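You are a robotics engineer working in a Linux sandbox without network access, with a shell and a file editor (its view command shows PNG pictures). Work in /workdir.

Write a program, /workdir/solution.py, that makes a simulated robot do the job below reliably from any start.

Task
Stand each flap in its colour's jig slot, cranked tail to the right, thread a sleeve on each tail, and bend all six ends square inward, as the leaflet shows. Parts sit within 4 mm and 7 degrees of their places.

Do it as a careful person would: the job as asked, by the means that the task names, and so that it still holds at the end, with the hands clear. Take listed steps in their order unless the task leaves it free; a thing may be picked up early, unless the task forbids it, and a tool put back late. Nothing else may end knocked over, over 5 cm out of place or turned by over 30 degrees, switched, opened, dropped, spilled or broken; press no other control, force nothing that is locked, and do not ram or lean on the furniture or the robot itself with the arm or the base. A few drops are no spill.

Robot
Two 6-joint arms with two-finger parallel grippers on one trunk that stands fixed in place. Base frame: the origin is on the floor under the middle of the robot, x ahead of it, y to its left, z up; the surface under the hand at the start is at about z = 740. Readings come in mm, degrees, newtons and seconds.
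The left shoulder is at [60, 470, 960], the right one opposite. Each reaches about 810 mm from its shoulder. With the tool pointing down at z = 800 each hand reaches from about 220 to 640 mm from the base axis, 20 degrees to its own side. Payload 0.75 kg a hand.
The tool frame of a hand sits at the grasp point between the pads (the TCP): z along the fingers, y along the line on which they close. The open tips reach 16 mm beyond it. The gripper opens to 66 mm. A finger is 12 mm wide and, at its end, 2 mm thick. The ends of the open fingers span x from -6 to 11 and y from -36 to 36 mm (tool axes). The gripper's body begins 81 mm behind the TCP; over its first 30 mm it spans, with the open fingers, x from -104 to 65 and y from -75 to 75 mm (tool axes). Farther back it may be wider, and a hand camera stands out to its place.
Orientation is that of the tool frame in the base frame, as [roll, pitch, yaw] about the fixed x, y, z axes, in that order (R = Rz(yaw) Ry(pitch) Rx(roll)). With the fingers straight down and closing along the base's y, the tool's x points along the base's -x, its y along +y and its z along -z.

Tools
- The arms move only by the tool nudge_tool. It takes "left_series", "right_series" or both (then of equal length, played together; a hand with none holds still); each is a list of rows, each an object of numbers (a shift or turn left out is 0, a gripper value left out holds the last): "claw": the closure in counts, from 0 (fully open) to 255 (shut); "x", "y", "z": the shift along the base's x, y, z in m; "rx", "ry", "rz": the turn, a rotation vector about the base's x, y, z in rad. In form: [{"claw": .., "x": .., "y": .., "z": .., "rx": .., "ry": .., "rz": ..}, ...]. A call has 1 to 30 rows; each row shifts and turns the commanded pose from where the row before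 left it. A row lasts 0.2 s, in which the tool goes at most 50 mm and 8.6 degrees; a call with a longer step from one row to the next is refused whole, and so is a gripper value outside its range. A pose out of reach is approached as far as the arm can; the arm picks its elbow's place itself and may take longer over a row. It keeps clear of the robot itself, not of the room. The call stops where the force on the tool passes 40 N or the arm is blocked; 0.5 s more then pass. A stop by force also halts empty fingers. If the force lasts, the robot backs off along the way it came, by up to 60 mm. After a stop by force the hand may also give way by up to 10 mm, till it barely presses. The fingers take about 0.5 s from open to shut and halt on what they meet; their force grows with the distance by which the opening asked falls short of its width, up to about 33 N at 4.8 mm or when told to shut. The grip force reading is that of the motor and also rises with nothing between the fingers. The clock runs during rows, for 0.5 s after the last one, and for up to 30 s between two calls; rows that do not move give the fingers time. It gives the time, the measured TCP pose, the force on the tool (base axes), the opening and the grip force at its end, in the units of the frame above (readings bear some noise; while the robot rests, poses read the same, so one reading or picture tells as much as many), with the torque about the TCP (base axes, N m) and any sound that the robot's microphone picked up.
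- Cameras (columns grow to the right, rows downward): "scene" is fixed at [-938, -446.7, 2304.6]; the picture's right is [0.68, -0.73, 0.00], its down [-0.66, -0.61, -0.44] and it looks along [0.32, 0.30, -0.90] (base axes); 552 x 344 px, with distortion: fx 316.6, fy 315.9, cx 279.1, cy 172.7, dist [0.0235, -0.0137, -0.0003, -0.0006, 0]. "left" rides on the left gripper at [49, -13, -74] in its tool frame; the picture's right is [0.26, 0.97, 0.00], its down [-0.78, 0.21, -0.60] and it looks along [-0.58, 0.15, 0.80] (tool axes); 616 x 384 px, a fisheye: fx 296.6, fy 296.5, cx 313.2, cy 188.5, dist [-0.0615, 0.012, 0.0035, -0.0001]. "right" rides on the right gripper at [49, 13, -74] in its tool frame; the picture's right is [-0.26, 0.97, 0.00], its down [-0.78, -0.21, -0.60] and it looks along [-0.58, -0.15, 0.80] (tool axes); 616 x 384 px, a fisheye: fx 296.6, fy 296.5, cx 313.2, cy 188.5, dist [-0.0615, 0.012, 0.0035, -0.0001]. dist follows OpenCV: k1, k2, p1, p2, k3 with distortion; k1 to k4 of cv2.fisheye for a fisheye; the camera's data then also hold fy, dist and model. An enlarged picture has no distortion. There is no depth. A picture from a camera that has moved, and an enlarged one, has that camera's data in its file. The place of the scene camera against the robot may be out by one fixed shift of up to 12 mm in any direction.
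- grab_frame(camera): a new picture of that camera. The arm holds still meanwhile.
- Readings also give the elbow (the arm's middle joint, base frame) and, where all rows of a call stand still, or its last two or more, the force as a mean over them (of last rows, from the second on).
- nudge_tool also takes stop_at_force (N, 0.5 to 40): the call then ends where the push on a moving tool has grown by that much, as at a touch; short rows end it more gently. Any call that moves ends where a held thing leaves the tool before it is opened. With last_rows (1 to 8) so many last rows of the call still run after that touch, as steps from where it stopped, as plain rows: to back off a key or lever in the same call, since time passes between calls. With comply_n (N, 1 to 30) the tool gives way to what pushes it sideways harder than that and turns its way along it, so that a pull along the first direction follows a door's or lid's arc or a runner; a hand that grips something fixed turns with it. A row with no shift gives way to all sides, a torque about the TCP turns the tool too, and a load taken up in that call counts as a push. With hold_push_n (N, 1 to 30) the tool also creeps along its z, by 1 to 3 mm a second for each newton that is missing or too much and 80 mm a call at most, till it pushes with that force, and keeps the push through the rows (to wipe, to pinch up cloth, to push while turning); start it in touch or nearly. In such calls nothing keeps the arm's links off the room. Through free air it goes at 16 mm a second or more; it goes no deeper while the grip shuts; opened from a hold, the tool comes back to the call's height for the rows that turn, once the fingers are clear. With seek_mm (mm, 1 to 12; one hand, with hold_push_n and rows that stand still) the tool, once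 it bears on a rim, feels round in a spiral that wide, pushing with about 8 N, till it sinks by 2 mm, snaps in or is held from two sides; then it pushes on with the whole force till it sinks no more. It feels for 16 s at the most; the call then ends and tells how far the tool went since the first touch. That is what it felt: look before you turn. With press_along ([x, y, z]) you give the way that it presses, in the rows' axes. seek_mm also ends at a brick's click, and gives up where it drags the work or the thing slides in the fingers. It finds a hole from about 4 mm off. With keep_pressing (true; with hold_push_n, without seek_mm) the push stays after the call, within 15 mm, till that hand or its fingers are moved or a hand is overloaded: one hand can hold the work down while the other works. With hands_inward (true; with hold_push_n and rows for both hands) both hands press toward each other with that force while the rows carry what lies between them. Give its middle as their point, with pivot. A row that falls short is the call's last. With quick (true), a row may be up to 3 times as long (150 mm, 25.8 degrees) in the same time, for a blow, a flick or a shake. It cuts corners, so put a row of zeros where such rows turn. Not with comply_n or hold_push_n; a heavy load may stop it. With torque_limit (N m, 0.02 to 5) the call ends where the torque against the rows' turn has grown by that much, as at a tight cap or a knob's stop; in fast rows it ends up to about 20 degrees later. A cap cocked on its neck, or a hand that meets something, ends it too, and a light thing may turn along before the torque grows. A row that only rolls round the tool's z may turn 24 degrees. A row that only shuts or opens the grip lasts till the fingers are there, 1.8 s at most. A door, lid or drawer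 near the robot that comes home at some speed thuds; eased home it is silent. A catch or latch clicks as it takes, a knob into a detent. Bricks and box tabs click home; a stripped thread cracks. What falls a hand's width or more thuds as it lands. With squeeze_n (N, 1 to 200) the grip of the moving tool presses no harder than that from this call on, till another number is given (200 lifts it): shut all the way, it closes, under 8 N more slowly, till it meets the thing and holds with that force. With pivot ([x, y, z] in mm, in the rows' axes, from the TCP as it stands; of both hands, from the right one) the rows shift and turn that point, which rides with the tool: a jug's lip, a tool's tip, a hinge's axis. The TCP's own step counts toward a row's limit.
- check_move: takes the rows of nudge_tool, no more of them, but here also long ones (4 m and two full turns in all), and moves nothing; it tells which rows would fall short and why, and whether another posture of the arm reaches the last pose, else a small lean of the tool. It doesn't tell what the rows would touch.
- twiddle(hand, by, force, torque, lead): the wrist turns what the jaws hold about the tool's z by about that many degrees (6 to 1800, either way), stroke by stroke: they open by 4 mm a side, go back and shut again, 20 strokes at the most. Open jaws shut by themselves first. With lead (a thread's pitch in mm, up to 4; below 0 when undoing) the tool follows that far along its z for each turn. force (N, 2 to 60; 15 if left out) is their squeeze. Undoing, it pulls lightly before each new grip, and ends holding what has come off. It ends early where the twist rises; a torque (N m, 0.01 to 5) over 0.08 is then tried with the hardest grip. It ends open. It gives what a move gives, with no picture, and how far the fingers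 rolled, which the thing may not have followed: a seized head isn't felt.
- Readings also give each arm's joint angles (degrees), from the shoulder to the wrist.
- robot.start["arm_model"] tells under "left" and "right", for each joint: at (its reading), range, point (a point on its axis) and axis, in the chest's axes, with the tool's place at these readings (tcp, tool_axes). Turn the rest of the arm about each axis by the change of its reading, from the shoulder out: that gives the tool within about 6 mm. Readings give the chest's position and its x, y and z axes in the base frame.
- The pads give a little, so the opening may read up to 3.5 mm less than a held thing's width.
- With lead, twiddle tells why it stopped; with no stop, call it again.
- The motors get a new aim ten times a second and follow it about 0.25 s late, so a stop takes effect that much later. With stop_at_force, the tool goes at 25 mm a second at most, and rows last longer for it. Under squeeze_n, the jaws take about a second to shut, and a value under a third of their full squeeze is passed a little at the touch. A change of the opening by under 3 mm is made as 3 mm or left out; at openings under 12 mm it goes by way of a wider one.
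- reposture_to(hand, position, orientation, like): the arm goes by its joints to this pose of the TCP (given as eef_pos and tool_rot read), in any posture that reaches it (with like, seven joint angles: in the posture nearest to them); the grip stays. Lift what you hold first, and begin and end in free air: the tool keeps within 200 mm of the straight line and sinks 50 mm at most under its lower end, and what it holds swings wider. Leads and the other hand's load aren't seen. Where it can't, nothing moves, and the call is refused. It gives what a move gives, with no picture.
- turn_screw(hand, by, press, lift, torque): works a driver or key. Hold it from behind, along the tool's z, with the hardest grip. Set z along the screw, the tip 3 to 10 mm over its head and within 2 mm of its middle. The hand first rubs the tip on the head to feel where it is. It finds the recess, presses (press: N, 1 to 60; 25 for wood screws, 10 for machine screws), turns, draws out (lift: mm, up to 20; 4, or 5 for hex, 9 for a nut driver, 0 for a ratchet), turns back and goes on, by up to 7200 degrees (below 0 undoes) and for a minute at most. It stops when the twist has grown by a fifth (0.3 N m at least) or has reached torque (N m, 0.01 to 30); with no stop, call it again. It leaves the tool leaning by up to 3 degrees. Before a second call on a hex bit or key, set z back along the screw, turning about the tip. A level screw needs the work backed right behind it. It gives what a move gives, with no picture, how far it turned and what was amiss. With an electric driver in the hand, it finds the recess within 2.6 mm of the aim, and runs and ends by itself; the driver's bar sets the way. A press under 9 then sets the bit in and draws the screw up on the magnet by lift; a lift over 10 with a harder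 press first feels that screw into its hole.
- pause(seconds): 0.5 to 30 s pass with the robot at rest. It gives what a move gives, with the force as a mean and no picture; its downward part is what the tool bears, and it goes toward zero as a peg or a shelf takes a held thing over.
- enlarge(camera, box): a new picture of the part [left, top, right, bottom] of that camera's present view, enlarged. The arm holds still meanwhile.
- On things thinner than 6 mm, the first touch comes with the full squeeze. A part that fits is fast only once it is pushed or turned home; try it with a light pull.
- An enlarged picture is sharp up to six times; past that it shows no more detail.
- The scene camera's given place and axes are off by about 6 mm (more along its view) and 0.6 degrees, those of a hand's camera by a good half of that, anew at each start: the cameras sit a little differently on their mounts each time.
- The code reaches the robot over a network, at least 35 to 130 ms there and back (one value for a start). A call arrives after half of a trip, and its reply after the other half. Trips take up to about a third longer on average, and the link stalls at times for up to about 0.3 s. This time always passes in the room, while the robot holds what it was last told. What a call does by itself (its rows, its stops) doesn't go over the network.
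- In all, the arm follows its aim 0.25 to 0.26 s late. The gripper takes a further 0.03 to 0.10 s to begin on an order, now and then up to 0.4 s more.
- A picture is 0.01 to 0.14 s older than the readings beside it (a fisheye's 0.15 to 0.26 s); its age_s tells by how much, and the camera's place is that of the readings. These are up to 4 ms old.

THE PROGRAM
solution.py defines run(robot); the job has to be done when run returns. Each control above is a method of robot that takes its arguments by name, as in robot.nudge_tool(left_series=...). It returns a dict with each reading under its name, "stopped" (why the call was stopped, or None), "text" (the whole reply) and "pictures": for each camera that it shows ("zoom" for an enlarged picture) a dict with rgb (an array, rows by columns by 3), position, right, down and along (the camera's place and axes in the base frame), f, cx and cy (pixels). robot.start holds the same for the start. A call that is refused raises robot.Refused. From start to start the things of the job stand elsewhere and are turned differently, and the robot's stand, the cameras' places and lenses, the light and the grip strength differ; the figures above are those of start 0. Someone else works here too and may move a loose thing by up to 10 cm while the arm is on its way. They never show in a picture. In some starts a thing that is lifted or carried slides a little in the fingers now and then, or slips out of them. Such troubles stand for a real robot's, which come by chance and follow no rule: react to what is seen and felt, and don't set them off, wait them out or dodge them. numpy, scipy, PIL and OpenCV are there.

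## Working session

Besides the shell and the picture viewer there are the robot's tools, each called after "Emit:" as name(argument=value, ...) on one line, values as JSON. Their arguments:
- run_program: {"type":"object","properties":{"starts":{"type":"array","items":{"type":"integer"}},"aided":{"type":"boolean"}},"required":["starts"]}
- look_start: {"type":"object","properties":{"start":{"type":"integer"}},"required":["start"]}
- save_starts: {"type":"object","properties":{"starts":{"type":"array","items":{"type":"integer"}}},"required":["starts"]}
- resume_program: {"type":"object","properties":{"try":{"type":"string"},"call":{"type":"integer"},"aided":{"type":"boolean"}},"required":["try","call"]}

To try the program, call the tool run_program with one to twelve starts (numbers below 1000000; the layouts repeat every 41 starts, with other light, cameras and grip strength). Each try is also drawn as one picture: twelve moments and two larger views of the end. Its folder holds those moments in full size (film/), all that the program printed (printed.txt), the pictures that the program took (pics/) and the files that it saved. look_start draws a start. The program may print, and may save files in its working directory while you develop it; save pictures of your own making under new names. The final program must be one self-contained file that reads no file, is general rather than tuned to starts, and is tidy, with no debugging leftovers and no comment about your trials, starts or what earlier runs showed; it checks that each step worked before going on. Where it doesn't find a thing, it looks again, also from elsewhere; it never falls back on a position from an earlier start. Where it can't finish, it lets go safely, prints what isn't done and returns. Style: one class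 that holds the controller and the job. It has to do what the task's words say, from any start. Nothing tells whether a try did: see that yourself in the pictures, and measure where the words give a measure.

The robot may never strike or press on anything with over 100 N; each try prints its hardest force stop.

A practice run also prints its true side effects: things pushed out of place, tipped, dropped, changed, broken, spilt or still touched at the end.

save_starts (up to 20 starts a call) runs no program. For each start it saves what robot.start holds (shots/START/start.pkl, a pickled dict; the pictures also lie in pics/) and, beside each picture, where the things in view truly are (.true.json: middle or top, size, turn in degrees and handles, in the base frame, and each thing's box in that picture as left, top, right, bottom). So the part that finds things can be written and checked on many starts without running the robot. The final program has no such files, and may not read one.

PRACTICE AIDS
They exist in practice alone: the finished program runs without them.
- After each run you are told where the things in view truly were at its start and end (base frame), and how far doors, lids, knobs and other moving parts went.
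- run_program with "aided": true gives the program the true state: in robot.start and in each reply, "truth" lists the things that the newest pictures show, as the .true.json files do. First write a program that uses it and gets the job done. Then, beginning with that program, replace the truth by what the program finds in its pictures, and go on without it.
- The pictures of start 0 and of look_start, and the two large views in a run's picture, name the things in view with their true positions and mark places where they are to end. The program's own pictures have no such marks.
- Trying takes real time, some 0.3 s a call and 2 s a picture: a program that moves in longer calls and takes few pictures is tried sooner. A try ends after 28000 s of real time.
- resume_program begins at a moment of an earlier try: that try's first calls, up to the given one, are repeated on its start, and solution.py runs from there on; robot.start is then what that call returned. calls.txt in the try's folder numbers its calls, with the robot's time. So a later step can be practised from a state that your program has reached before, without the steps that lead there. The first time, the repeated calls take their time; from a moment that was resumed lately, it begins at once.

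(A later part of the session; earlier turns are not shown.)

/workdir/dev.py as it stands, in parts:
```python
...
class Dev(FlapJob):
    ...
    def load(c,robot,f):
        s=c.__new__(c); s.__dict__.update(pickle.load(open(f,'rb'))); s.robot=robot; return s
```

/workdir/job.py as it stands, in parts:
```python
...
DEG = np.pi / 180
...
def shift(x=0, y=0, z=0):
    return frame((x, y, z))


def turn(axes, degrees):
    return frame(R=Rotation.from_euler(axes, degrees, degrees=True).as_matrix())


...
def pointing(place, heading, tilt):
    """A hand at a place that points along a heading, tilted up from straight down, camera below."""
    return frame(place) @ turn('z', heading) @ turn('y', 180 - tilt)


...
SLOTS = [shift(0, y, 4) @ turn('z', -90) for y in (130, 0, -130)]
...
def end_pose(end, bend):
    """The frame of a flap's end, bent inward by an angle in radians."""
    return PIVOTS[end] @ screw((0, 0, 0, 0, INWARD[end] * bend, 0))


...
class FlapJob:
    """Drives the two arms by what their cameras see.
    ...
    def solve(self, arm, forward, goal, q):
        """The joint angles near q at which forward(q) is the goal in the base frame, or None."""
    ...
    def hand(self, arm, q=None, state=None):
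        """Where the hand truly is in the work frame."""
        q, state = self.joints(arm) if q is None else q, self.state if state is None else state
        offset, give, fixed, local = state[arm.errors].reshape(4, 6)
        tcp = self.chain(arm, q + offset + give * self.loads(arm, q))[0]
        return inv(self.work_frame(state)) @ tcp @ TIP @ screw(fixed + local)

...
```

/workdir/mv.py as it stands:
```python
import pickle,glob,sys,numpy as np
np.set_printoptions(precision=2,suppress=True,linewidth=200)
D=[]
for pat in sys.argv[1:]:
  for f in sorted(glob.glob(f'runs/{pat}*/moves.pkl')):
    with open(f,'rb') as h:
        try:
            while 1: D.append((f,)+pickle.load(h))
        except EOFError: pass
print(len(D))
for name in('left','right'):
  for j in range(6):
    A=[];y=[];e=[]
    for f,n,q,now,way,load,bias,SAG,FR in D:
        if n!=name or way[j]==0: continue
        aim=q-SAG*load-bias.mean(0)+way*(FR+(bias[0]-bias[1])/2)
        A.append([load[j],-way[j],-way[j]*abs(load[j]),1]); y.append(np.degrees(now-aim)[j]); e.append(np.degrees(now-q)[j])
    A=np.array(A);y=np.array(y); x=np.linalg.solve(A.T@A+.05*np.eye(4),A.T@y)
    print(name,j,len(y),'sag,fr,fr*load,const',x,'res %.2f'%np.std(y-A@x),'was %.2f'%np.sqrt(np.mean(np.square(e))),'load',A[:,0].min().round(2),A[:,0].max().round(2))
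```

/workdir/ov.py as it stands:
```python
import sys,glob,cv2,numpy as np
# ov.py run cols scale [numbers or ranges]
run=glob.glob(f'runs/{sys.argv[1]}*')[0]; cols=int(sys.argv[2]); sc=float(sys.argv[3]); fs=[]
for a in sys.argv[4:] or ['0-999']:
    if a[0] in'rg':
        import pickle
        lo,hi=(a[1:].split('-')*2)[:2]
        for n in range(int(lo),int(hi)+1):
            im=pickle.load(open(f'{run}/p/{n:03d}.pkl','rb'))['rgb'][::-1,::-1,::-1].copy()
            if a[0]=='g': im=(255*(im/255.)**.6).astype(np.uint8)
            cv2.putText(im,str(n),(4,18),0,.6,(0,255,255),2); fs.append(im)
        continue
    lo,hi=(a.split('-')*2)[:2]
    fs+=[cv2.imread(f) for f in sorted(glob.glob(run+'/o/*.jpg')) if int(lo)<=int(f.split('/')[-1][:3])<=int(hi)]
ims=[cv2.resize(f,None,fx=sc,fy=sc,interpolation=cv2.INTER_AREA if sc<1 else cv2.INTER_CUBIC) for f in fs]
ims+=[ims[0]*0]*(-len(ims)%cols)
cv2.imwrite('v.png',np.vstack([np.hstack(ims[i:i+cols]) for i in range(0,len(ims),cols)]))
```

View /workdir/runs/022_start11/film.png

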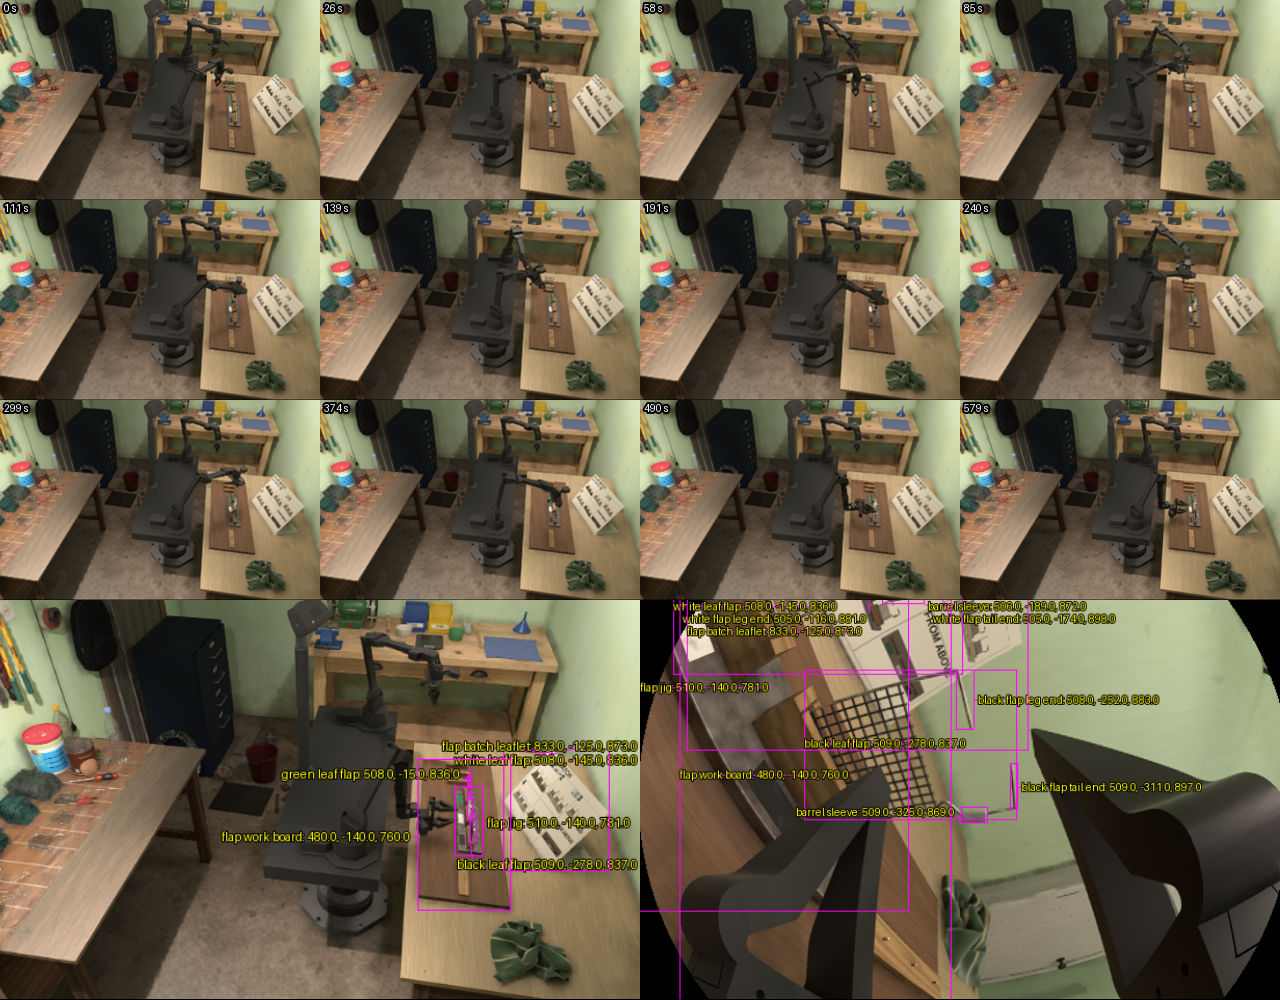

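```bash
cd /workdir && python ov.py 022_start34 2 1 38 r38 && grep -n "^\[(array\|CHECKPOINT\|DIP" runs/022_start11/log.txt | cut -c1-330; grep -n "see_flap<bend_end" runs/022_start11/log.txt | cut -c1-200
```

```text
48:[(array([-194. ,  -29.2,  -15.8,   -2.9,   -0.5,   90. ]), array([-0. , -0.1])), (array([-259.4,  -29.6,  -15.8,   -2.3,    0. ,   90.3]), array([0., 0.])), (array([-519.6,  -29.2,  -15.9,   -2.6,   -0.5,   90. ]), array([-0. , -0.1]))]
49:CHECKPOINT prep call 41
89:DIP from [ 2.51  1.71 11.84] aimed [0.16 0.22 0.19] after [1.42 0.28 0.22] depth -8.56
99:[(array([-0.2, -0.2,  0.3, -1.5,  0. , -0.1]), array([0., 0.])), (array([-259.4,  -29.6,  -15.8,   -2.3,    0. ,   90.3]), array([0., 0.])), (array([-519.6,  -29.2,  -15.9,   -2.6,   -0.5,   90. ]), array([-0. , -0.1]))]
100:CHECKPOINT stood0 call 89
140:DIP from [ 2.45  1.25 10.57] aimed [-0.3   0.31  0.27] after [0.3  0.9  0.78] depth -8.23
150:[(array([-0.2, -0.2,  0.3, -1.5,  0. , -0.1]), array([0., 0.])), (array([-1.2,  0.4,  0.2, -2.2,  0.1,  0.3]), array([0. , 0.2])), (array([-519.6,  -29.2,  -15.9,   -2.6,   -0.5,   90. ]), array([-0. , -0.1]))]
151:CHECKPOINT stood1 call 137
187:DIP from [ 3.61 -0.26 10.36] aimed [ 0.1  -0.43 -0.38] after [ 0.96 -0.38 -0.34] depth -6.78
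197:[(array([-0.2, -0.2,  0.3, -1.5,  0. , -0.1]), array([0., 0.])), (array([-1.2,  0.4,  0.2, -2.2,  0.1,  0.3]), array([0. , 0.2])), (array([-2. , -0.1,  1.5, -1. ,  0. ,  0.3]), array([ 0.1, -0.1]))]
198:CHECKPOINT stood2 call 181
253:DIP from [0.27 0.34 9.95] aimed [-0.    0.07  0.02] after [-0.22 -0.27 -0.16] depth -6.52
267:[(array([ 0.3, -0.9,  0. , -2. , -0. , -0. ]), array([0.1, 0.2])), (array([-1.2,  0.4,  0.2, -2.2,  0.1,  0.3]), array([0. , 0.2])), (array([-2. , -0.1,  1.5, -1. ,  0. ,  0.3]), array([ 0.1, -0.1]))]
268:CHECKPOINT sleeved0 call 217
321:DIP from [0.59 0.37 5.86] aimed [0.36 0.23 0.2 ] after [ 0.2  -0.62 -0.09] depth -6.45
335:[(array([ 0.3, -0.9,  0. , -2. , -0. , -0. ]), array([0.1, 0.2])), (array([-1.1, -1. ,  0.3, -2.8,  0.1,  0.2]), array([-0.2, -0. ])), (array([-2. , -0.1,  1.5, -1. ,  0. ,  0.3]), array([ 0.1, -0.1]))]
336:CHECKPOINT sleeved1 call 251
392:DIP from [0.11 0.38 8.99] aimed [-0.29  0.24 -0.09] after [-1.38  0.14 -0.59] depth -5.67
407:DIP from [0.35 0.01 9.87] aimed [-0.09 -0.15 -0.07] after [ 0.14 -1.27 -0.13] depth -6.54
421:[(array([ 0.3, -0.9,  0. , -2. , -0. , -0. ]), array([0.1, 0.2])), (array([-1.1, -1. ,  0.3, -2.8,  0.1,  0.2]), array([-0.2, -0. ])), (array([ 0.8, -0.3,  1.2,  1.9, -0. , -0.1]), array([-0. , -0.1]))]
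422:CHECKPOINT sleeved2 call 298
512:[(array([-0.7, -0.5,  0.2,  2.3,  0. ,  0.4]), array([88.7, 88.3])), (array([-0.4,  0. ,  0.5,  2.4,  0.1, -0.6]), array([89.8, 89.2])), (array([0.6, 2.8, 0.7, 4.4, 1.1, 0.1]), array([88.9, 87.9]))]
513:CHECKPOINT bent call 393
426:  fit p127 see_flap<bend_end share 0.80 n 95 chi 1 x [-0.51  0.54 -0.96 -0.27  0.09  0.36  0.01 -0.36] sd [0.45 1.71 0.16 0.87 0.24 0.6  0.81 0.67] 0.0s
436:  fit p129 see_flap<bend_end share 0.82 n 115 chi 1 x [ 0.25  0.01  0.41  1.01 -0.1   0.61 -2.92 -0.07] sd [0.37 1.33 0.16 0.74 0.19 0.47 0.66 0.76] 0.0s
446:  fit p131 see_flap<bend_end share 0.86 n 116 chi 0 x [-0.01  0.55  0.12  0.49 -0.1   0.28 -1.4  -0.07] sd [0.36 1.3  0.15 0.73 0.19 0.46 0.66 0.76] 0.0s
449:  fit p132 see_flap<bend_end share 0.79 n 96 chi 1 x [ 0.57  0.38 -1.1  -0.11 -0.15 -0.18  0.26 -0.04] sd [0.36 1.66 0.17 0.84 0.19 0.59 0.71 0.67] 0.0s
459:  fit p134 see_flap<bend_end share 0.80 n 115 chi 1 x [ 0.9  -0.37  0.57 -0.17  0.12  0.2  -0.39 -0.06] sd [0.37 1.36 0.15 0.74 0.18 0.49 0.67 0.76] 0.0s
462:  fit p135 see_flap<bend_end share 0.81 n 95 chi 1 x [-0.79 -0.47 -1.19 -1.2  -0.11  0.53 -0.42 -0.14] sd [0.48 1.69 0.18 0.86 0.24 0.69 0.71 0.69] 0.0s
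472:  fit p137 see_flap<bend_end share 0.84 n 113 chi 1 x [-0.24  1.02 -0.68  1.55  0.05  0.17 -1.74 -0.22] sd [0.4  1.32 0.16 0.72 0.19 0.48 0.67 0.75] 0.0s
475:  fit p138 see_flap<bend_end share 0.83 n 157 chi 1 x [-1.4  -0.03  0.55  0.08  0.29 -0.79  0.37 -0.02] sd [0.23 0.76 0.09 0.36 0.14 0.57 0.6  0.61] 0.0s
485:  fit p140 see_flap<bend_end share 0.82 n 155 chi 3 x [ 0.66 -0.61  0.11  3.03 -0.18 -0.05 -0.28 -1.72] sd [0.39 0.99 0.18 0.47 0.19 0.51 0.54 0.65] 0.0s
488:  fit p141 see_flap<bend_end share 0.79 n 155 chi 0 x [-0.34  0.24  0.18  0.08 -0.03 -0.41  0.28 -0.05] sd [0.24 0.76 0.09 0.37 0.15 0.52 0.58 0.6 ] 0.0s
498:  fit p143 see_flap<bend_end share 0.78 n 155 chi 7 x [-0.42  0.72  0.62  5.4   0.12 -0.43 -0.05 -0.75] sd [0.43 1.03 0.2  0.53 0.21 0.54 0.57 0.73] 0.0s
501:  fit p144 see_flap<bend_end share 0.85 n 157 chi 1 x [-0.23  0.06  0.98  0.5   0.18 -0.86  0.39  0.09] sd [0.26 0.83 0.09 0.37 0.15 0.66 0.6  0.63] 0.0s
511:  fit p146 see_flap<bend_end share 0.47 n 154 chi 5 x [ 1.13  2.52  0.26  1.63  1.01  0.33  0.25 -2.05] sd [0.6  1.28 0.29 0.68 0.37 0.76 0.72 1.06] 0.0s
```

View /workdir/v.png

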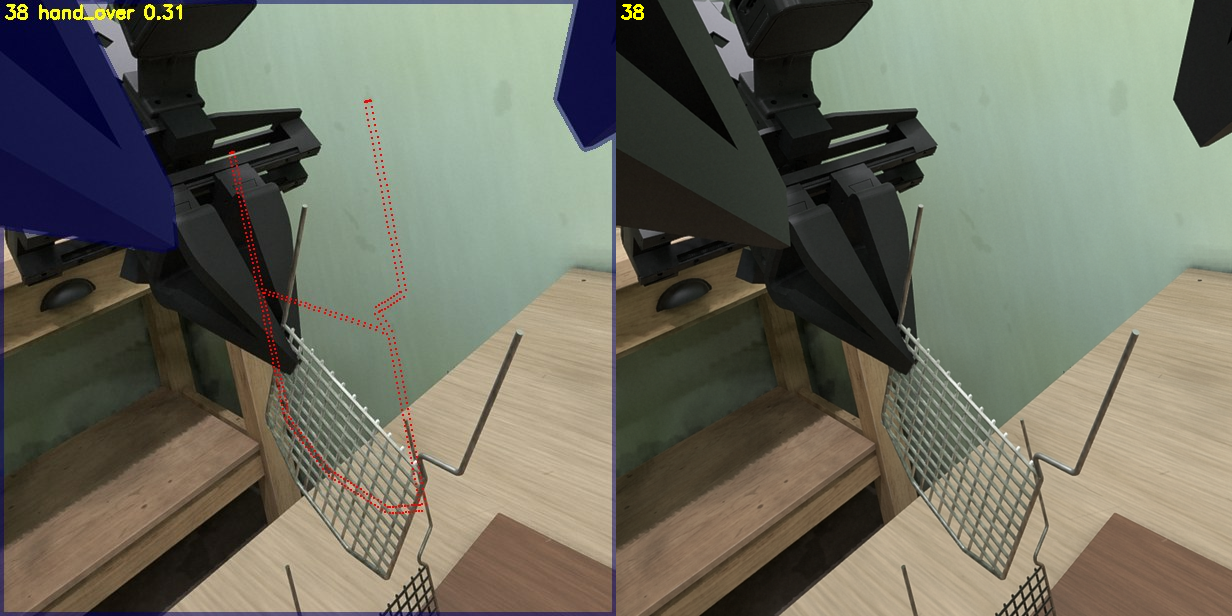

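```bash
cd /workdir && python ov.py 022_start11 2 1 144 146 r144 r146 && sed -n 499,512p runs/022_start11/log.txt | cut -c1-220; ls runs/022_start34/pics | tail -8; sed -n 88,100p runs/022_start34/calls.txt | cut -c1-200
```

```text
grip c380 right 50 -> 49.8 0.0 [0.2, 0.7, -0.2]
move c381 t557 right bend_end at [-64.9 -88.4 126.4] err [-1.9  1.6 -0.5] q [ 53.  32. 132.  55. -82. -13.] dq [ 0.3  -0.05  0.23 -0.1   0.03  0.33] F [-0.6, 0.8, -0.6] w 49.8
  fit p144 see_flap<bend_end share 0.85 n 157 chi 1 x [-0.23  0.06  0.98  0.5   0.18 -0.86  0.39  0.09] sd [0.26 0.83 0.09 0.37 0.15 0.66 0.6  0.63] 0.0s
grip c383 right 20 -> 19.9 0.1 [-0.2, 0.9, 0.3]
move c384 t561 right bend_end at [ -0.1 -90.  125.7] err [-1.5 -0.4 -4.9] q [ 45.  35. 123.  49. -76. -16.] dq [ 0.14  0.51  0.16  0.12 -0.11 -0.06] F [-1.4, 0.1, -1.8] w 19.9
grip c385 right 0 -> 0.6 23.0 [0.4, 0.9, 0.2]
move c387 t572 right bend_end at [   3.8 -111.1  114.5] err [ 1.4 -1.5  5.3] q [ 41.  39. 124.  44. -80.  83.] dq [-0.27 -0.46 -0.02 -0.11 -0.35 -0.19] F [-0.2, -1.6, 4.4] w 0.8
grip c388 right 12 -> 11.8 0.0 [0.0, -0.4, -1.7]
move c389 t576 right bend_end at [ -21.5 -110.7  112. ] err [-0.4  0.1 -0.8] q [ 44.  38. 128.  47. -83.  85.] dq [ 0.08 -0.1   0.08  0.15  0.32  0.27] F [-1.1, -0.9, 1.0] w 11.8
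grip c390 right 50 -> 49.8 0.0 [0.7, -1.1, -0.6]
move c391 t579 right bend_end at [ -62.9 -110.9  108.4] err [-0.3 -1.5  1. ] q [ 50.  37. 134.  53. -87.  84.] dq [-0.13 -0.27  0.33 -0.1  -0.01  0.29] F [0.1, -0.9, 1.6] w 49.8
  fit p145 fit_furniture<orient share 0.86 n 431 chi 1 x [ 0.13  0.71 -0.3   0.12  0.03 -0.07] sd [0.45 0.5  0.33 0.12 0.13 0.13] 0.0s
  fit p146 see_flap<bend_end share 0.47 n 154 chi 5 x [ 1.13  2.52  0.26  1.63  1.01  0.33  0.25 -2.05] sd [0.6  1.28 0.29 0.68 0.37 0.76 0.72 1.06] 0.0s
[(array([-0.7, -0.5,  0.2,  2.3,  0. ,  0.4]), array([88.7, 88.3])), (array([-0.4,  0. ,  0.5,  2.4,  0.1, -0.6]), array([89.8, 89.2])), (array([0.6, 2.8, 0.7, 4.4, 1.1, 0.1]), array([88.9, 87.9]))]
108_zoom.json
108_zoom.png
112_zoom.json
112_zoom.png
113_zoom.json
113_zoom.png
122_zoom.json
122_zoom.png
88 131.2 s enlarge
89 131.4 s enlarge
90 132.9 s nudge_tool
91 135.6 s nudge_tool
92 135.7 s enlarge
93 135.9 s enlarge
94 138.8 s nudge_tool
95 140.2 s nudge_tool
96 142.4 s nudge_tool
97 149.1 s nudge_tool
98 150.3 s nudge_tool
99 153.1 s nudge_tool
100 153.2 s enlarge
```

View /workdir/v.png

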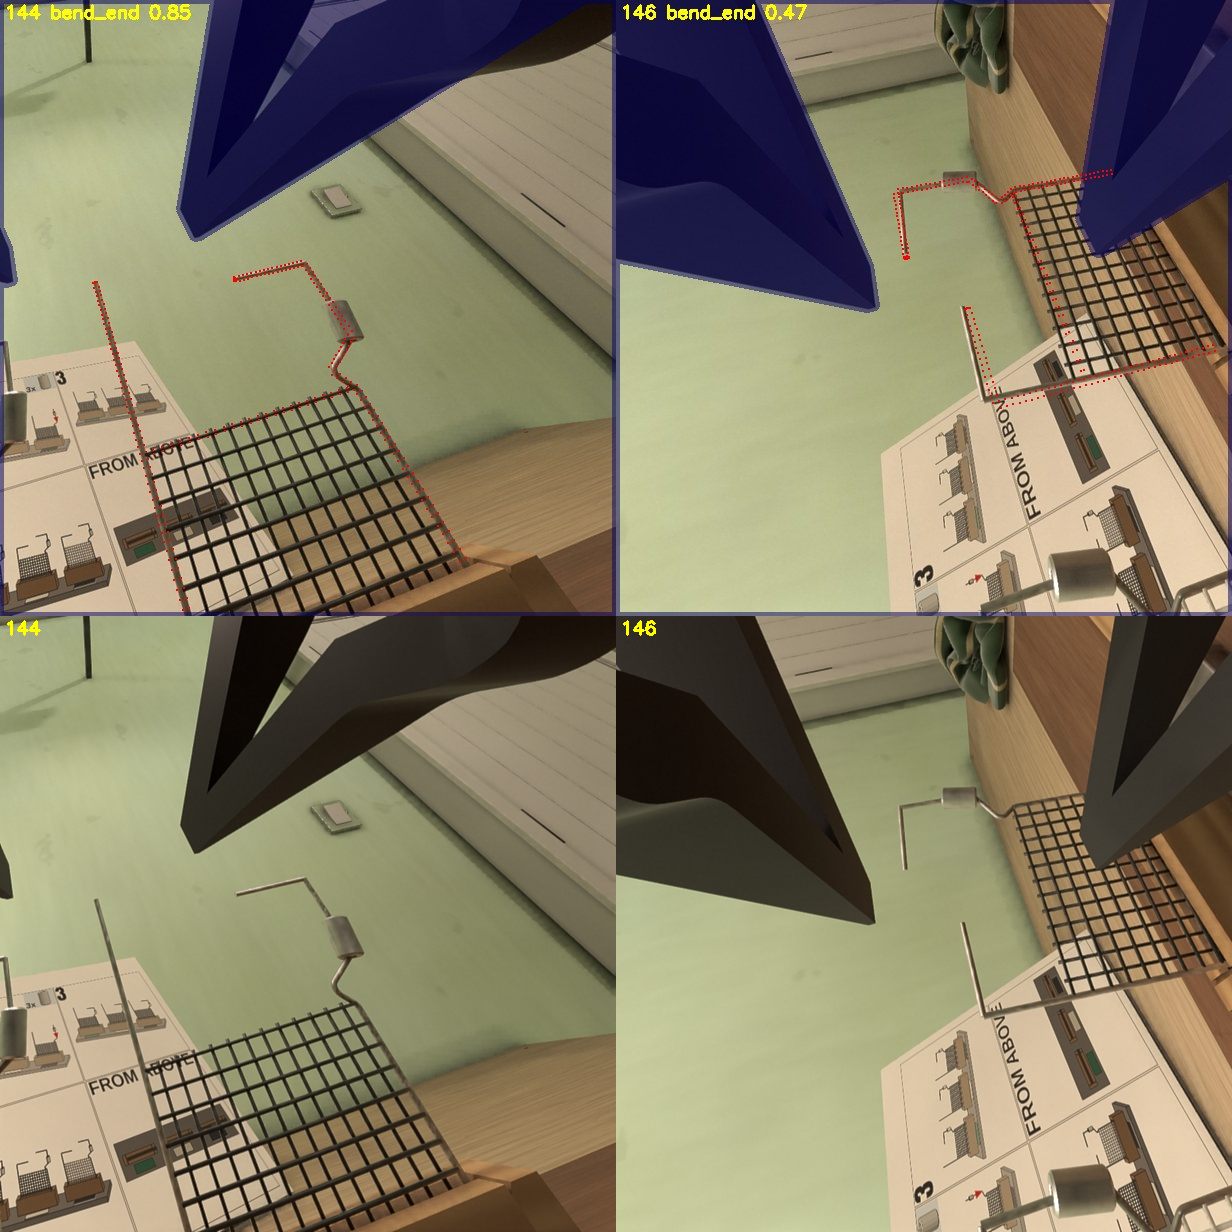

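```bash
cd /workdir && cat > fake.py <<'E'
import pickle,sys
import job
from job import *
np.set_printoptions(precision=1,suppress=True,linewidth=200)
class R:
    start=pickle.load(open('shots/0/start.pkl','rb'))
    class Refused(Exception): pass
def make(x,y,yaw=0):
    j=FlapJob(R); j.work=shift(x,y,770)@turn('z',yaw); return j
if __name__=='__main__':
    j=make(460,-240); a=j.right
    print(a.limits/DEG, a.points, a.axes, a.home, sep='\n')
    print(j.left.limits/DEG)
    for x,y in [(460,-240),(460,-340),(460,-290),(560,-140),(510,-140),(410,-340),(610,-140),(560,-90)]:
        j=make(x,y); a=j.right
        for k in (0,2):
          for end in (0,1):
            s=f'{x},{y} slot{k} end{end}: '
            for tilt,yaw in ((0,0),(15,0),(30,0),(0,-12),(0,12)):
                q=np.radians([30,0,120,0,-60,0]); qs=[]
                P=turn('z',yaw)@pointing((0,7,20),90,90-tilt)
                for b,back in ((0,50),(0,0),(30,0),(60,0),(94,0),(94,50)):
                    g=j.work@SLOTS[k]@end_pose(end,b*DEG)@P@shift(z=-back)
                    q2=j.solve(a,lambda q:j.work@j.hand(a,q),g,q)
                    if q2 is None: qs=None;break
                    q=q2; qs.append(q/DEG)
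                if qs is None: s+=' [ none ]'; continue
                qs=np.array(qs); s+=f' [{tilt},{yaw}: el {qs[:,2].min():.0f}-{qs[:,2].max():.0f} w4 {qs[:,3].min():.0f},{qs[:,3].max():.0f} w5 {qs[:,4].min():.0f},{qs[:,4].max():.0f}]'
            print(s)
E
python fake.py
```

```text
[[-175.  175.]
 [-104.   70.]
 [   2.  178.]
 [-175.  175.]
 [-105.  126.]
 [-175.  175.]]
[[  59.9 -469.8  911.9]
 [  59.9 -469.8  960. ]
 [ 140.5 -369.  1237.3]
 [ 265.1 -213.1 1225.6]
 [ 327.5 -135.1 1219.7]
 [ 326.2 -137.  1115. ]]
[[ 0.   0.   1. ]
 [-0.8  0.6  0. ]
 [-0.8  0.6  0. ]
 [ 0.6  0.8 -0.1]
 [-0.8  0.6 -0. ]
 [-0.  -0.  -1. ]]
[[  -1.    -0.    -0.   325.1]
 [  -0.     1.    -0.  -138.6]
 [   0.    -0.    -1.  1020. ]
 [   0.     0.     0.     1. ]]
[[-175.  175.]
 [-104.   70.]
 [   2.  178.]
 [-175.  175.]
 [-105.  126.]
 [-175.  175.]]
460,-240 slot0 end0:  [0,0: el 111-122 w4 62,69 w5 -80,-74] [15,0: el 97-122 w4 74,85 w5 -87,-58] [30,0: el 79-116 w4 91,103 w5 -98,-45] [0,-12: el 105-114 w4 57,82 w5 -93,-80] [0,12: el 111-132 w4 45,78 w5 -76,-60]
460,-240 slot0 end1:  [0,0: el 96-106 w4 67,74 w5 -80,-74] [15,0: el 96-120 w4 46,87 w5 -77,-57] [30,0: el 92-128 w4 21,106 w5 -79,-37] [0,-12: el 84-108 w4 74,86 w5 -86,-63] [0,12: el 97-114 w4 52,67 w5 -92,-68]
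460,-240 slot2 end0:  [0,0: el 150-162 w4 15,28 w5 -96,-83] [15,0: el 143-160 w4 17,58 w5 -90,-52] [30,0: el 133-151 w4 29,79 w5 -90,-19] [0,-12: el 146-156 w4 20,47 w5 -118,-82] [0,12: el 150-162 w4 -14,30 w5 -92,-65]
460,-240 slot2 end1:  [0,0: el 144-153 w4 31,45 w5 -95,-83] [15,0: el 144-157 w4 2,49 w5 -104,-57] [30,0: el 139-152 w4 -36,70 w5 -99,-33] [0,-12: el 137-155 w4 31,65 w5 -86,-68] [0,12: el 140-157 w4 14,43 w5 -113,-84]
460,-340 slot0 end0:  [0,0: el 130-141 w4 49,60 w5 -83,-77] [15,0: el 119-140 w4 58,79 w5 -87,-55] [30,0: el 105-134 w4 79,94 w5 -94,-37] [0,-12: el 125-132 w4 48,74 w5 -99,-80] [0,12: el 130-149 w4 29,66 w5 -82,-62]
460,-340 slot0 end1:  [0,0: el 118-127 w4 57,67 w5 -83,-76] [15,0: el 118-138 w4 33,76 w5 -86,-57] [30,0: el 114-143 w4 7,95 w5 -91,-35] [0,-12: el 109-130 w4 61,81 w5 -85,-63] [0,12: el 118-134 w4 42,61 w5 -97,-73]
460,-340 slot2 end0:  [0,0: el 152-162 w4 -20,-8 w5 -101,-83] [15,0: el 150-160 w4 -23,31 w5 -99,-52] [30,0: el 143-151 w4 -46,60 w5 -92,-19] [0,-12: el 148-162 w4 -14,13 w5 -123,-83] [0,12: el 149-163 w4 -47,-6 w5 -87,-66]
460,-340 slot2 end1:  [0,0: el 151-161 w4 5,16 w5 -106,-88] [15,0: el 148-161 w4 -35,17 w5 -101,-57] [30,0: el 141-153 w4 -63,30 w5 -93,-22] [0,-12: el 149-163 w4 3,44 w5 -91,-71] [0,12: el 146-161 w4 -18,10 w5 -126,-88]
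460,-290 slot0 end0:  [0,0: el 121-132 w4 56,65 w5 -81,-75] [15,0: el 109-131 w4 66,82 w5 -87,-57] [30,0: el 93-125 w4 87,99 w5 -96,-41] [0,-12: el 116-124 w4 53,78 w5 -96,-80] [0,12: el 121-141 w4 38,73 w5 -79,-61]
460,-290 slot0 end1:  [0,0: el 108-117 w4 62,71 w5 -81,-75] [15,0: el 108-129 w4 40,82 w5 -81,-57] [30,0: el 104-136 w4 15,101 w5 -85,-36] [0,-12: el 97-119 w4 68,84 w5 -85,-63] [0,12: el 108-124 w4 47,64 w5 -94,-71]
460,-290 slot2 end0:  [0,0: el 152-163 w4 -0,10 w5 -101,-84] [15,0: el 148-162 w4 -0,46 w5 -94,-51] [30,0: el 139-152 w4 -0,71 w5 -90,-14] [0,-12: el 148-160 w4 5,32 w5 -124,-83] [0,12: el 152-163 w4 -32,12 w5 -90,-66]
460,-290 slot2 end1:  [0,0: el 149-157 w4 19,32 w5 -101,-85] [15,0: el 149-158 w4 -17,35 w5 -105,-57] [30,0: el 143-150 w4 -51,55 w5 -96,-28] [0,-12: el 144-160 w4 18,56 w5 -88,-70] [0,12: el 144-160 w4 1,30 w5 -120,-87]
560,-140 slot0 end0:  [0,0: el 71-87 w4 66,70 w5 -69,-63] [15,0: el 46-86 w4 82,91 w5 -80,-52] [ none ] [0,-12: el 61-77 w4 57,81 w5 -79,-72] [0,12: el 70-99 w4 50,83 w5 -62,-50]
560,-140 slot0 end1:  [0,0: el 44-65 w4 73,78 w5 -68,-62] [15,0: el 43-84 w4 51,98 w5 -61,-47] [30,0: el 31-95 w4 25,122 w5 -60,-30] [ none ] [0,12: el 47-76 w4 56,64 w5 -77,-53]
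560,-140 slot2 end0:  [0,0: el 122-135 w4 30,37 w5 -76,-67] [15,0: el 113-133 w4 38,61 w5 -79,-44] [30,0: el 100-125 w4 65,84 w5 -85,-24] [0,-12: el 117-127 w4 29,54 w5 -94,-70] [0,12: el 122-139 w4 8,44 w5 -73,-52]
560,-140 slot2 end1:  [0,0: el 113-124 w4 39,48 w5 -76,-67] [15,0: el 113-131 w4 14,58 w5 -79,-47] [30,0: el 107-131 w4 -13,85 w5 -80,-24] [0,-12: el 105-126 w4 44,65 w5 -76,-54] [0,12: el 111-129 w4 23,41 w5 -92,-65]
510,-140 slot0 end0:  [0,0: el 80-94 w4 68,72 w5 -74,-68] [15,0: el 59-93 w4 83,90 w5 -85,-56] [ none ] [0,-12: el 71-84 w4 59,83 w5 -84,-77] [0,12: el 79-106 w4 52,85 w5 -67,-55]
510,-140 slot0 end1:  [0,0: el 57-73 w4 73,78 w5 -73,-68] [15,0: el 57-92 w4 53,95 w5 -67,-53] [30,0: el 50-103 w4 29,117 w5 -64,-36] [0,-12: el 29-76 w4 85,91 w5 -83,-60] [0,12: el 60-83 w4 58,66 w5 -83,-59]
510,-140 slot2 end0:  [0,0: el 131-143 w4 33,43 w5 -82,-73] [15,0: el 122-142 w4 41,66 w5 -83,-49] [30,0: el 109-134 w4 64,84 w5 -88,-28] [0,-12: el 127-135 w4 33,59 w5 -100,-75] [0,12: el 131-148 w4 12,49 w5 -80,-57]
510,-140 slot2 end1:  [0,0: el 122-132 w4 43,53 w5 -81,-73] [15,0: el 121-140 w4 18,63 w5 -86,-53] [30,0: el 117-140 w4 -10,85 w5 -88,-30] [0,-12: el 114-134 w4 47,70 w5 -80,-60] [0,12: el 120-137 w4 27,48 w5 -97,-71]
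410,-340 slot0 end0:  [0,0: el 136-146 w4 57,69 w5 -86,-81] [15,0: el 125-146 w4 65,86 w5 -90,-60] [30,0: el 110-140 w4 82,98 w5 -97,-42] [0,-12: el 131-137 w4 56,82 w5 -102,-84] [0,12: el 136-155 w4 37,74 w5 -87,-66]
410,-340 slot0 end1:  [0,0: el 124-131 w4 64,74 w5 -86,-80] [15,0: el 124-143 w4 41,83 w5 -90,-62] [30,0: el 121-150 w4 14,99 w5 -98,-40] [0,-12: el 114-134 w4 67,87 w5 -88,-68] [0,12: el 123-138 w4 49,70 w5 -100,-78]
410,-340 slot2 end0:  [0,0: el 161-170 w4 -29,-11 w5 -115,-91] [15,0: el 159-169 w4 -32,40 w5 -108,-54] [30,0: el 152-159 w4 -63,70 w5 -95,-21] [0,-12: el 156-171 w4 -26,15 w5 -136,-92] [0,12: el 157-172 w4 -59,-8 w5 -92,-72]
410,-340 slot2 end1:  [0,0: el 160-169 w4 7,25 w5 -122,-97] [15,0: el 157-170 w4 -46,23 w5 -110,-62] [30,0: el 150-162 w4 -73,43 w5 -95,-22] [0,-12: el 157-172 w4 4,56 w5 -96,-78] [0,12: el 154-170 w4 -22,19 w5 -140,-98]
610,-140 slot0 end0:  [0,0: el 58-79 w4 66,69 w5 -64,-57] [15,0: el 16-77 w4 83,93 w5 -75,-47] [ none ] [0,-12: el 46-67 w4 56,80 w5 -73,-66] [0,12: el 57-91 w4 48,85 w5 -56,-45]
610,-140 slot0 end1:  [ none ] [ none ] [ none ] [ none ] [0,12: el 20-66 w4 57,66 w5 -71,-46]
610,-140 slot2 end0:  [0,0: el 111-125 w4 27,33 w5 -70,-61] [15,0: el 102-123 w4 37,57 w5 -74,-39] [30,0: el 89-115 w4 71,86 w5 -81,-20] [0,-12: el 107-118 w4 25,50 w5 -87,-64] [0,12: el 111-129 w4 6,41 w5 -67,-46]
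610,-140 slot2 end1:  [0,0: el 103-116 w4 36,44 w5 -71,-61] [15,0: el 102-121 w4 11,56 w5 -72,-42] [30,0: el 96-120 w4 -16,88 w5 -73,-19] [0,-12: el 95-117 w4 42,62 w5 -71,-48] [0,12: el 101-119 w4 20,36 w5 -86,-59]
560,-90 slot0 end0:  [0,0: el 52-73 w4 72,75 w5 -68,-62] [ none ] [ none ] [0,-12: el 35-60 w4 62,84 w5 -77,-69] [0,12: el 51-87 w4 57,90 w5 -62,-50]
560,-90 slot0 end1:  [ none ] [ none ] [ none ] [ none ] [ none ]
560,-90 slot2 end0:  [0,0: el 115-128 w4 38,45 w5 -74,-66] [15,0: el 105-127 w4 49,67 w5 -79,-45] [30,0: el 90-119 w4 77,91 w5 -86,-28] [0,-12: el 110-120 w4 35,61 w5 -90,-70] [0,12: el 115-134 w4 18,53 w5 -71,-51]
560,-90 slot2 end1:  [0,0: el 105-116 w4 46,54 w5 -74,-66] [15,0: el 104-125 w4 22,67 w5 -75,-47] [30,0: el 99-127 w4 -4,93 w5 -77,-25] [0,-12: el 96-118 w4 52,71 w5 -76,-54] [0,12: el 104-122 w4 30,47 w5 -89,-63]
```

```bash
cd /workdir && for r in runs/02[012]*; do echo $r $(grep -h "^grip.* 0 ->" $r/log.txt | awk '{printf "%s/%s ", $6, $7}'); done; grep -h " 0 -> " runs/01*/log.txt runs/00*/printed.txt 2>/dev/null | awk '{print $6}' | sort -n | head -5; python mv.py 020 021 022 | tail -12; grep -h "see_flap<\(hand_over\|see_held\|inspect\)" runs/022_start{11,4}/log.txt | cut -c1-170 | head -24
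```

```text
runs/020_start0 0.7/33.2 0.7/33.3 0.7/33.0 0.7/32.9 0.7/33.2 0.7/32.8
runs/021_start0 0.7/33.5 0.7/32.8 7.9/32.8 8.2/33.1 8.2/33.2 0.7/32.9 0.7/32.5 0.7/32.7 0.7/32.7 0.7/33.0 0.7/32.8 0.7/33.0 0.7/33.1 0.7/33.3
runs/022_start11 0.8/23.3 0.8/23.0 0.8/22.4 0.8/23.1 0.8/23.0 0.8/23.1 8.1/23.3 8.1/22.8 8.1/22.5 0.6/22.8 0.6/23.2 0.6/22.6 0.6/23.3 0.6/22.5 0.6/22.9 0.6/23.0
runs/022_start34 0.6/32.9 0.6/32.8 0.6/32.7
runs/022_start35 0.8/27.6 0.8/28.1 0.8/27.5 0.8/27.8 0.8/27.9 0.8/28.3 8.0/27.9 8.0/27.7 8.0/27.9 0.8/28.4 0.8/28.1 0.8/27.8 0.8/27.8
runs/022_start4 0.5/32.9 0.5/33.5 0.5/32.9 0.8/31.1 0.5/33.5 0.5/33.4 8.0/33.0 8.2/32.8 8.2/32.4 0.5/33.0 0.5/33.4 0.5/33.6 0.5/33.4 0.5/33.2 0.5/33.1 0.5/33.2
0.0
0.0
0.7
0.7
0.7
left 0 104 sag,fr,fr*load,const [0.   0.26 0.   0.01] res 0.14 was 0.14 load 0.0 0.0
left 1 119 sag,fr,fr*load,const [ 0.17 -0.01  0.12 -0.06] res 0.17 was 0.27 load 2.45 9.26
left 2 119 sag,fr,fr*load,const [-0.03 -0.17  0.17  0.82] res 0.26 was 0.26 load 2.36 4.08
left 3 119 sag,fr,fr*load,const [ 0.56  0.24 -0.27 -0.05] res 0.26 was 0.28 load -0.44 0.53
left 4 119 sag,fr,fr*load,const [ 0.41  0.19 -0.08 -0.04] res 0.20 was 0.20 load -0.4 0.5
left 5 119 sag,fr,fr*load,const [0.09 0.29 0.16 0.03] res 0.31 was 0.31 load -0.01 0.01
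right 0 362 sag,fr,fr*load,const [ 0.    0.27  0.   -0.03] res 0.20 was 0.19 load 0.0 0.0
right 1 421 sag,fr,fr*load,const [0.16 0.15 0.09 0.05] res 0.22 was 0.24 load 1.54 9.39
right 2 392 sag,fr,fr*load,const [ 0.19  0.23  0.07 -0.14] res 0.29 was 0.27 load 0.03 4.32
right 3 486 sag,fr,fr*load,const [ 0.49  0.15 -0.02 -0.04] res 0.25 was 0.25 load -0.52 0.59
right 4 469 sag,fr,fr*load,const [ 0.19  0.18 -0.15  0.02] res 0.25 was 0.25 load -0.43 0.75
right 5 392 sag,fr,fr*load,const [-1.21  0.23  2.01  0.03] res 0.30 was 0.30 load -0.07 0.07
  fit p23 see_flap<hand_over share 0.84 n 227 chi 0 x [-1.29  0.71 -0.49  0.02  0.52 -0.33  0.02  0.05] sd [0.35 0.22 0.27 0.13 0.15 0.13 0.42 0.48] 0.1s
  fit p24 see_flap<hand_over share 0.90 n 217 chi 1 x [ 0.3   0.41  0.66 -0.05 -0.07  0.14 -0.02  0.  ] sd [0.64 0.13 0.21 0.09 0.29 0.1  0.49 0.5 ] 0.0s
  fit p25 see_flap<hand_over share 0.90 n 198 chi 1 x [ 0.16 -0.16  0.06  0.06 -0.44 -0.03 -0.    0.02] sd [0.52 0.11 0.14 0.09 0.29 0.09 0.5  0.5 ] 0.0s
  fit p27 see_flap<see_held_flap share 0.84 n 69 chi 1 x [-0.    0.8   0.01  0.63 -0.    0.21  0.    0.  ] sd [0.24 0.11 0.19 0.27 0.19 0.16 0.5  0.5 ] 0.0s
  fit p29 see_flap<see_held_flap share 0.83 n 69 chi 1 x [ 0.   -0.08  0.   -0.56 -0.   -0.06  0.    0.  ] sd [0.23 0.1  0.19 0.25 0.19 0.15 0.5  0.5 ] 0.0s
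  fit p31 see_flap<see_held_flap share 0.86 n 36 chi 0 x [ 0.    0.48 -0.    0.4  -0.   -0.2   0.    0.  ] sd [0.25 0.18 0.2  0.34 0.2  0.18 0.5  0.5 ] 0.0s
  fit p33 see_flap<inspect_flap share 0.87 n 167 chi 1 x [-0.2  -0.16  0.28 -1.51  0.04 -0.06 -0.02  0.04] sd [0.4  0.7  0.37 0.33 0.15 0.29 0.38 0.42] 0.1s
  fit p38 see_flap<hand_over share 0.84 n 227 chi 0 x [-1.39  0.63  0.6  -0.05  0.89  0.18  0.03  0.05] sd [0.34 0.22 0.28 0.13 0.15 0.13 0.42 0.47] 0.1s
  fit p39 see_flap<hand_over share 0.85 n 217 chi 1 x [ 0.25  0.22  0.63 -0.24 -0.18  0.27 -0.02 -0.01] sd [0.63 0.14 0.22 0.1  0.34 0.11 0.49 0.5 ] 0.0s
  fit p40 see_flap<hand_over share 0.87 n 197 chi 2 x [-0.27  0.06  0.69  0.05 -0.39 -0.02 -0.   -0.03] sd [0.61 0.11 0.11 0.08 0.2  0.1  0.5  0.49] 0.0s
  fit p42 see_flap<see_held_flap share 0.77 n 67 chi 0 x [-0.03  0.41  0.03  0.09  0.02  0.05  0.    0.  ] sd [0.25 0.1  0.21 0.28 0.2  0.18 0.5  0.5 ] 0.0s
  fit p44 see_flap<see_held_flap share 0.67 n 68 chi 5 x [-0.02 -2.49  0.   -1.38  0.01  0.23  0.    0.  ] sd [0.25 0.1  0.2  0.36 0.2  0.17 0.5  0.5 ] 0.0s
  fit p46 see_flap<see_held_flap share 0.81 n 35 chi 5 x [ 0.02  2.4   0.    1.5  -0.01 -0.07  0.    0.  ] sd [0.25 0.2  0.21 0.39 0.2  0.18 0.5  0.5 ] 0.0s
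  fit p48 see_flap<inspect_flap share 0.83 n 167 chi 2 x [-1.22  0.37  0.23 -2.16  0.06  0.33 -0.02  0.15] sd [0.4  0.7  0.39 0.35 0.15 0.35 0.39 0.42] 0.1s
  fit p53 see_flap<hand_over share 0.76 n 227 chi 1 x [-2.38 -0.38  2.1   0.32  1.29 -0.59  0.14  0.  ] sd [0.49 0.28 0.3  0.14 0.18 0.14 0.45 0.47] 0.1s
  fit p54 see_flap<hand_over share 0.84 n 217 chi 5 x [-0.43  1.23 -1.4  -0.37  0.    0.75  0.06  0.01] sd [0.7  0.14 0.3  0.1  0.45 0.11 0.5  0.5 ] 0.0s
  fit p55 see_flap<hand_over share 0.84 n 198 chi 1 x [ 0.82 -0.13 -0.36 -0.1  -0.46 -0.05  0.   -0.01] sd [0.59 0.12 0.15 0.1  0.31 0.1  0.5  0.5 ] 0.0s
  fit p57 see_flap<see_held_flap share 0.84 n 69 chi 0 x [ 0.01 -0.2  -0.01  0.2  -0.01  0.11  0.    0.  ] sd [0.24 0.11 0.19 0.3  0.19 0.17 0.5  0.5 ] 0.0s
  fit p59 see_flap<see_held_flap share 0.83 n 69 chi 0 x [ 0.06 -0.01 -0.05  0.07 -0.03  0.09  0.    0.  ] sd [0.24 0.11 0.19 0.3  0.19 0.17 0.5  0.5 ] 0.0s
  fit p61 see_flap<see_held_flap share 0.85 n 39 chi 1 x [ 0.03  0.71 -0.03  0.66 -0.02 -0.21  0.    0.  ] sd [0.25 0.19 0.2  0.37 0.2  0.18 0.5  0.5 ] 0.0s
  fit p63 see_flap<inspect_flap share 0.84 n 167 chi 2 x [-1.97 -0.1   1.53 -0.98  0.04  0.3  -0.1   0.05] sd [0.38 0.64 0.36 0.31 0.14 0.27 0.39 0.42] 0.0s
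  fit p23 see_flap<hand_over share 0.77 n 227 chi 1 x [-3.92 -0.39 -1.2  -0.03  1.6  -0.09  0.    0.02] sd [0.41 0.28 0.38 0.14 0.17 0.16 0.42 0.48] 0.1s
  fit p24 see_flap<hand_over share 0.81 n 217 chi 3 x [-0.01 -1.08  1.47 -0.2   0.18  0.29  0.01  0.01] sd [0.74 0.14 0.27 0.11 0.33 0.11 0.5  0.5 ] 0.0s
  fit p25 see_flap<hand_over share 0.83 n 200 chi 1 x [-0.22 -0.28  0.67  0.07 -0.02 -0.17 -0.    0.  ] sd [0.57 0.12 0.15 0.09 0.23 0.1  0.5  0.49] 0.0s
```

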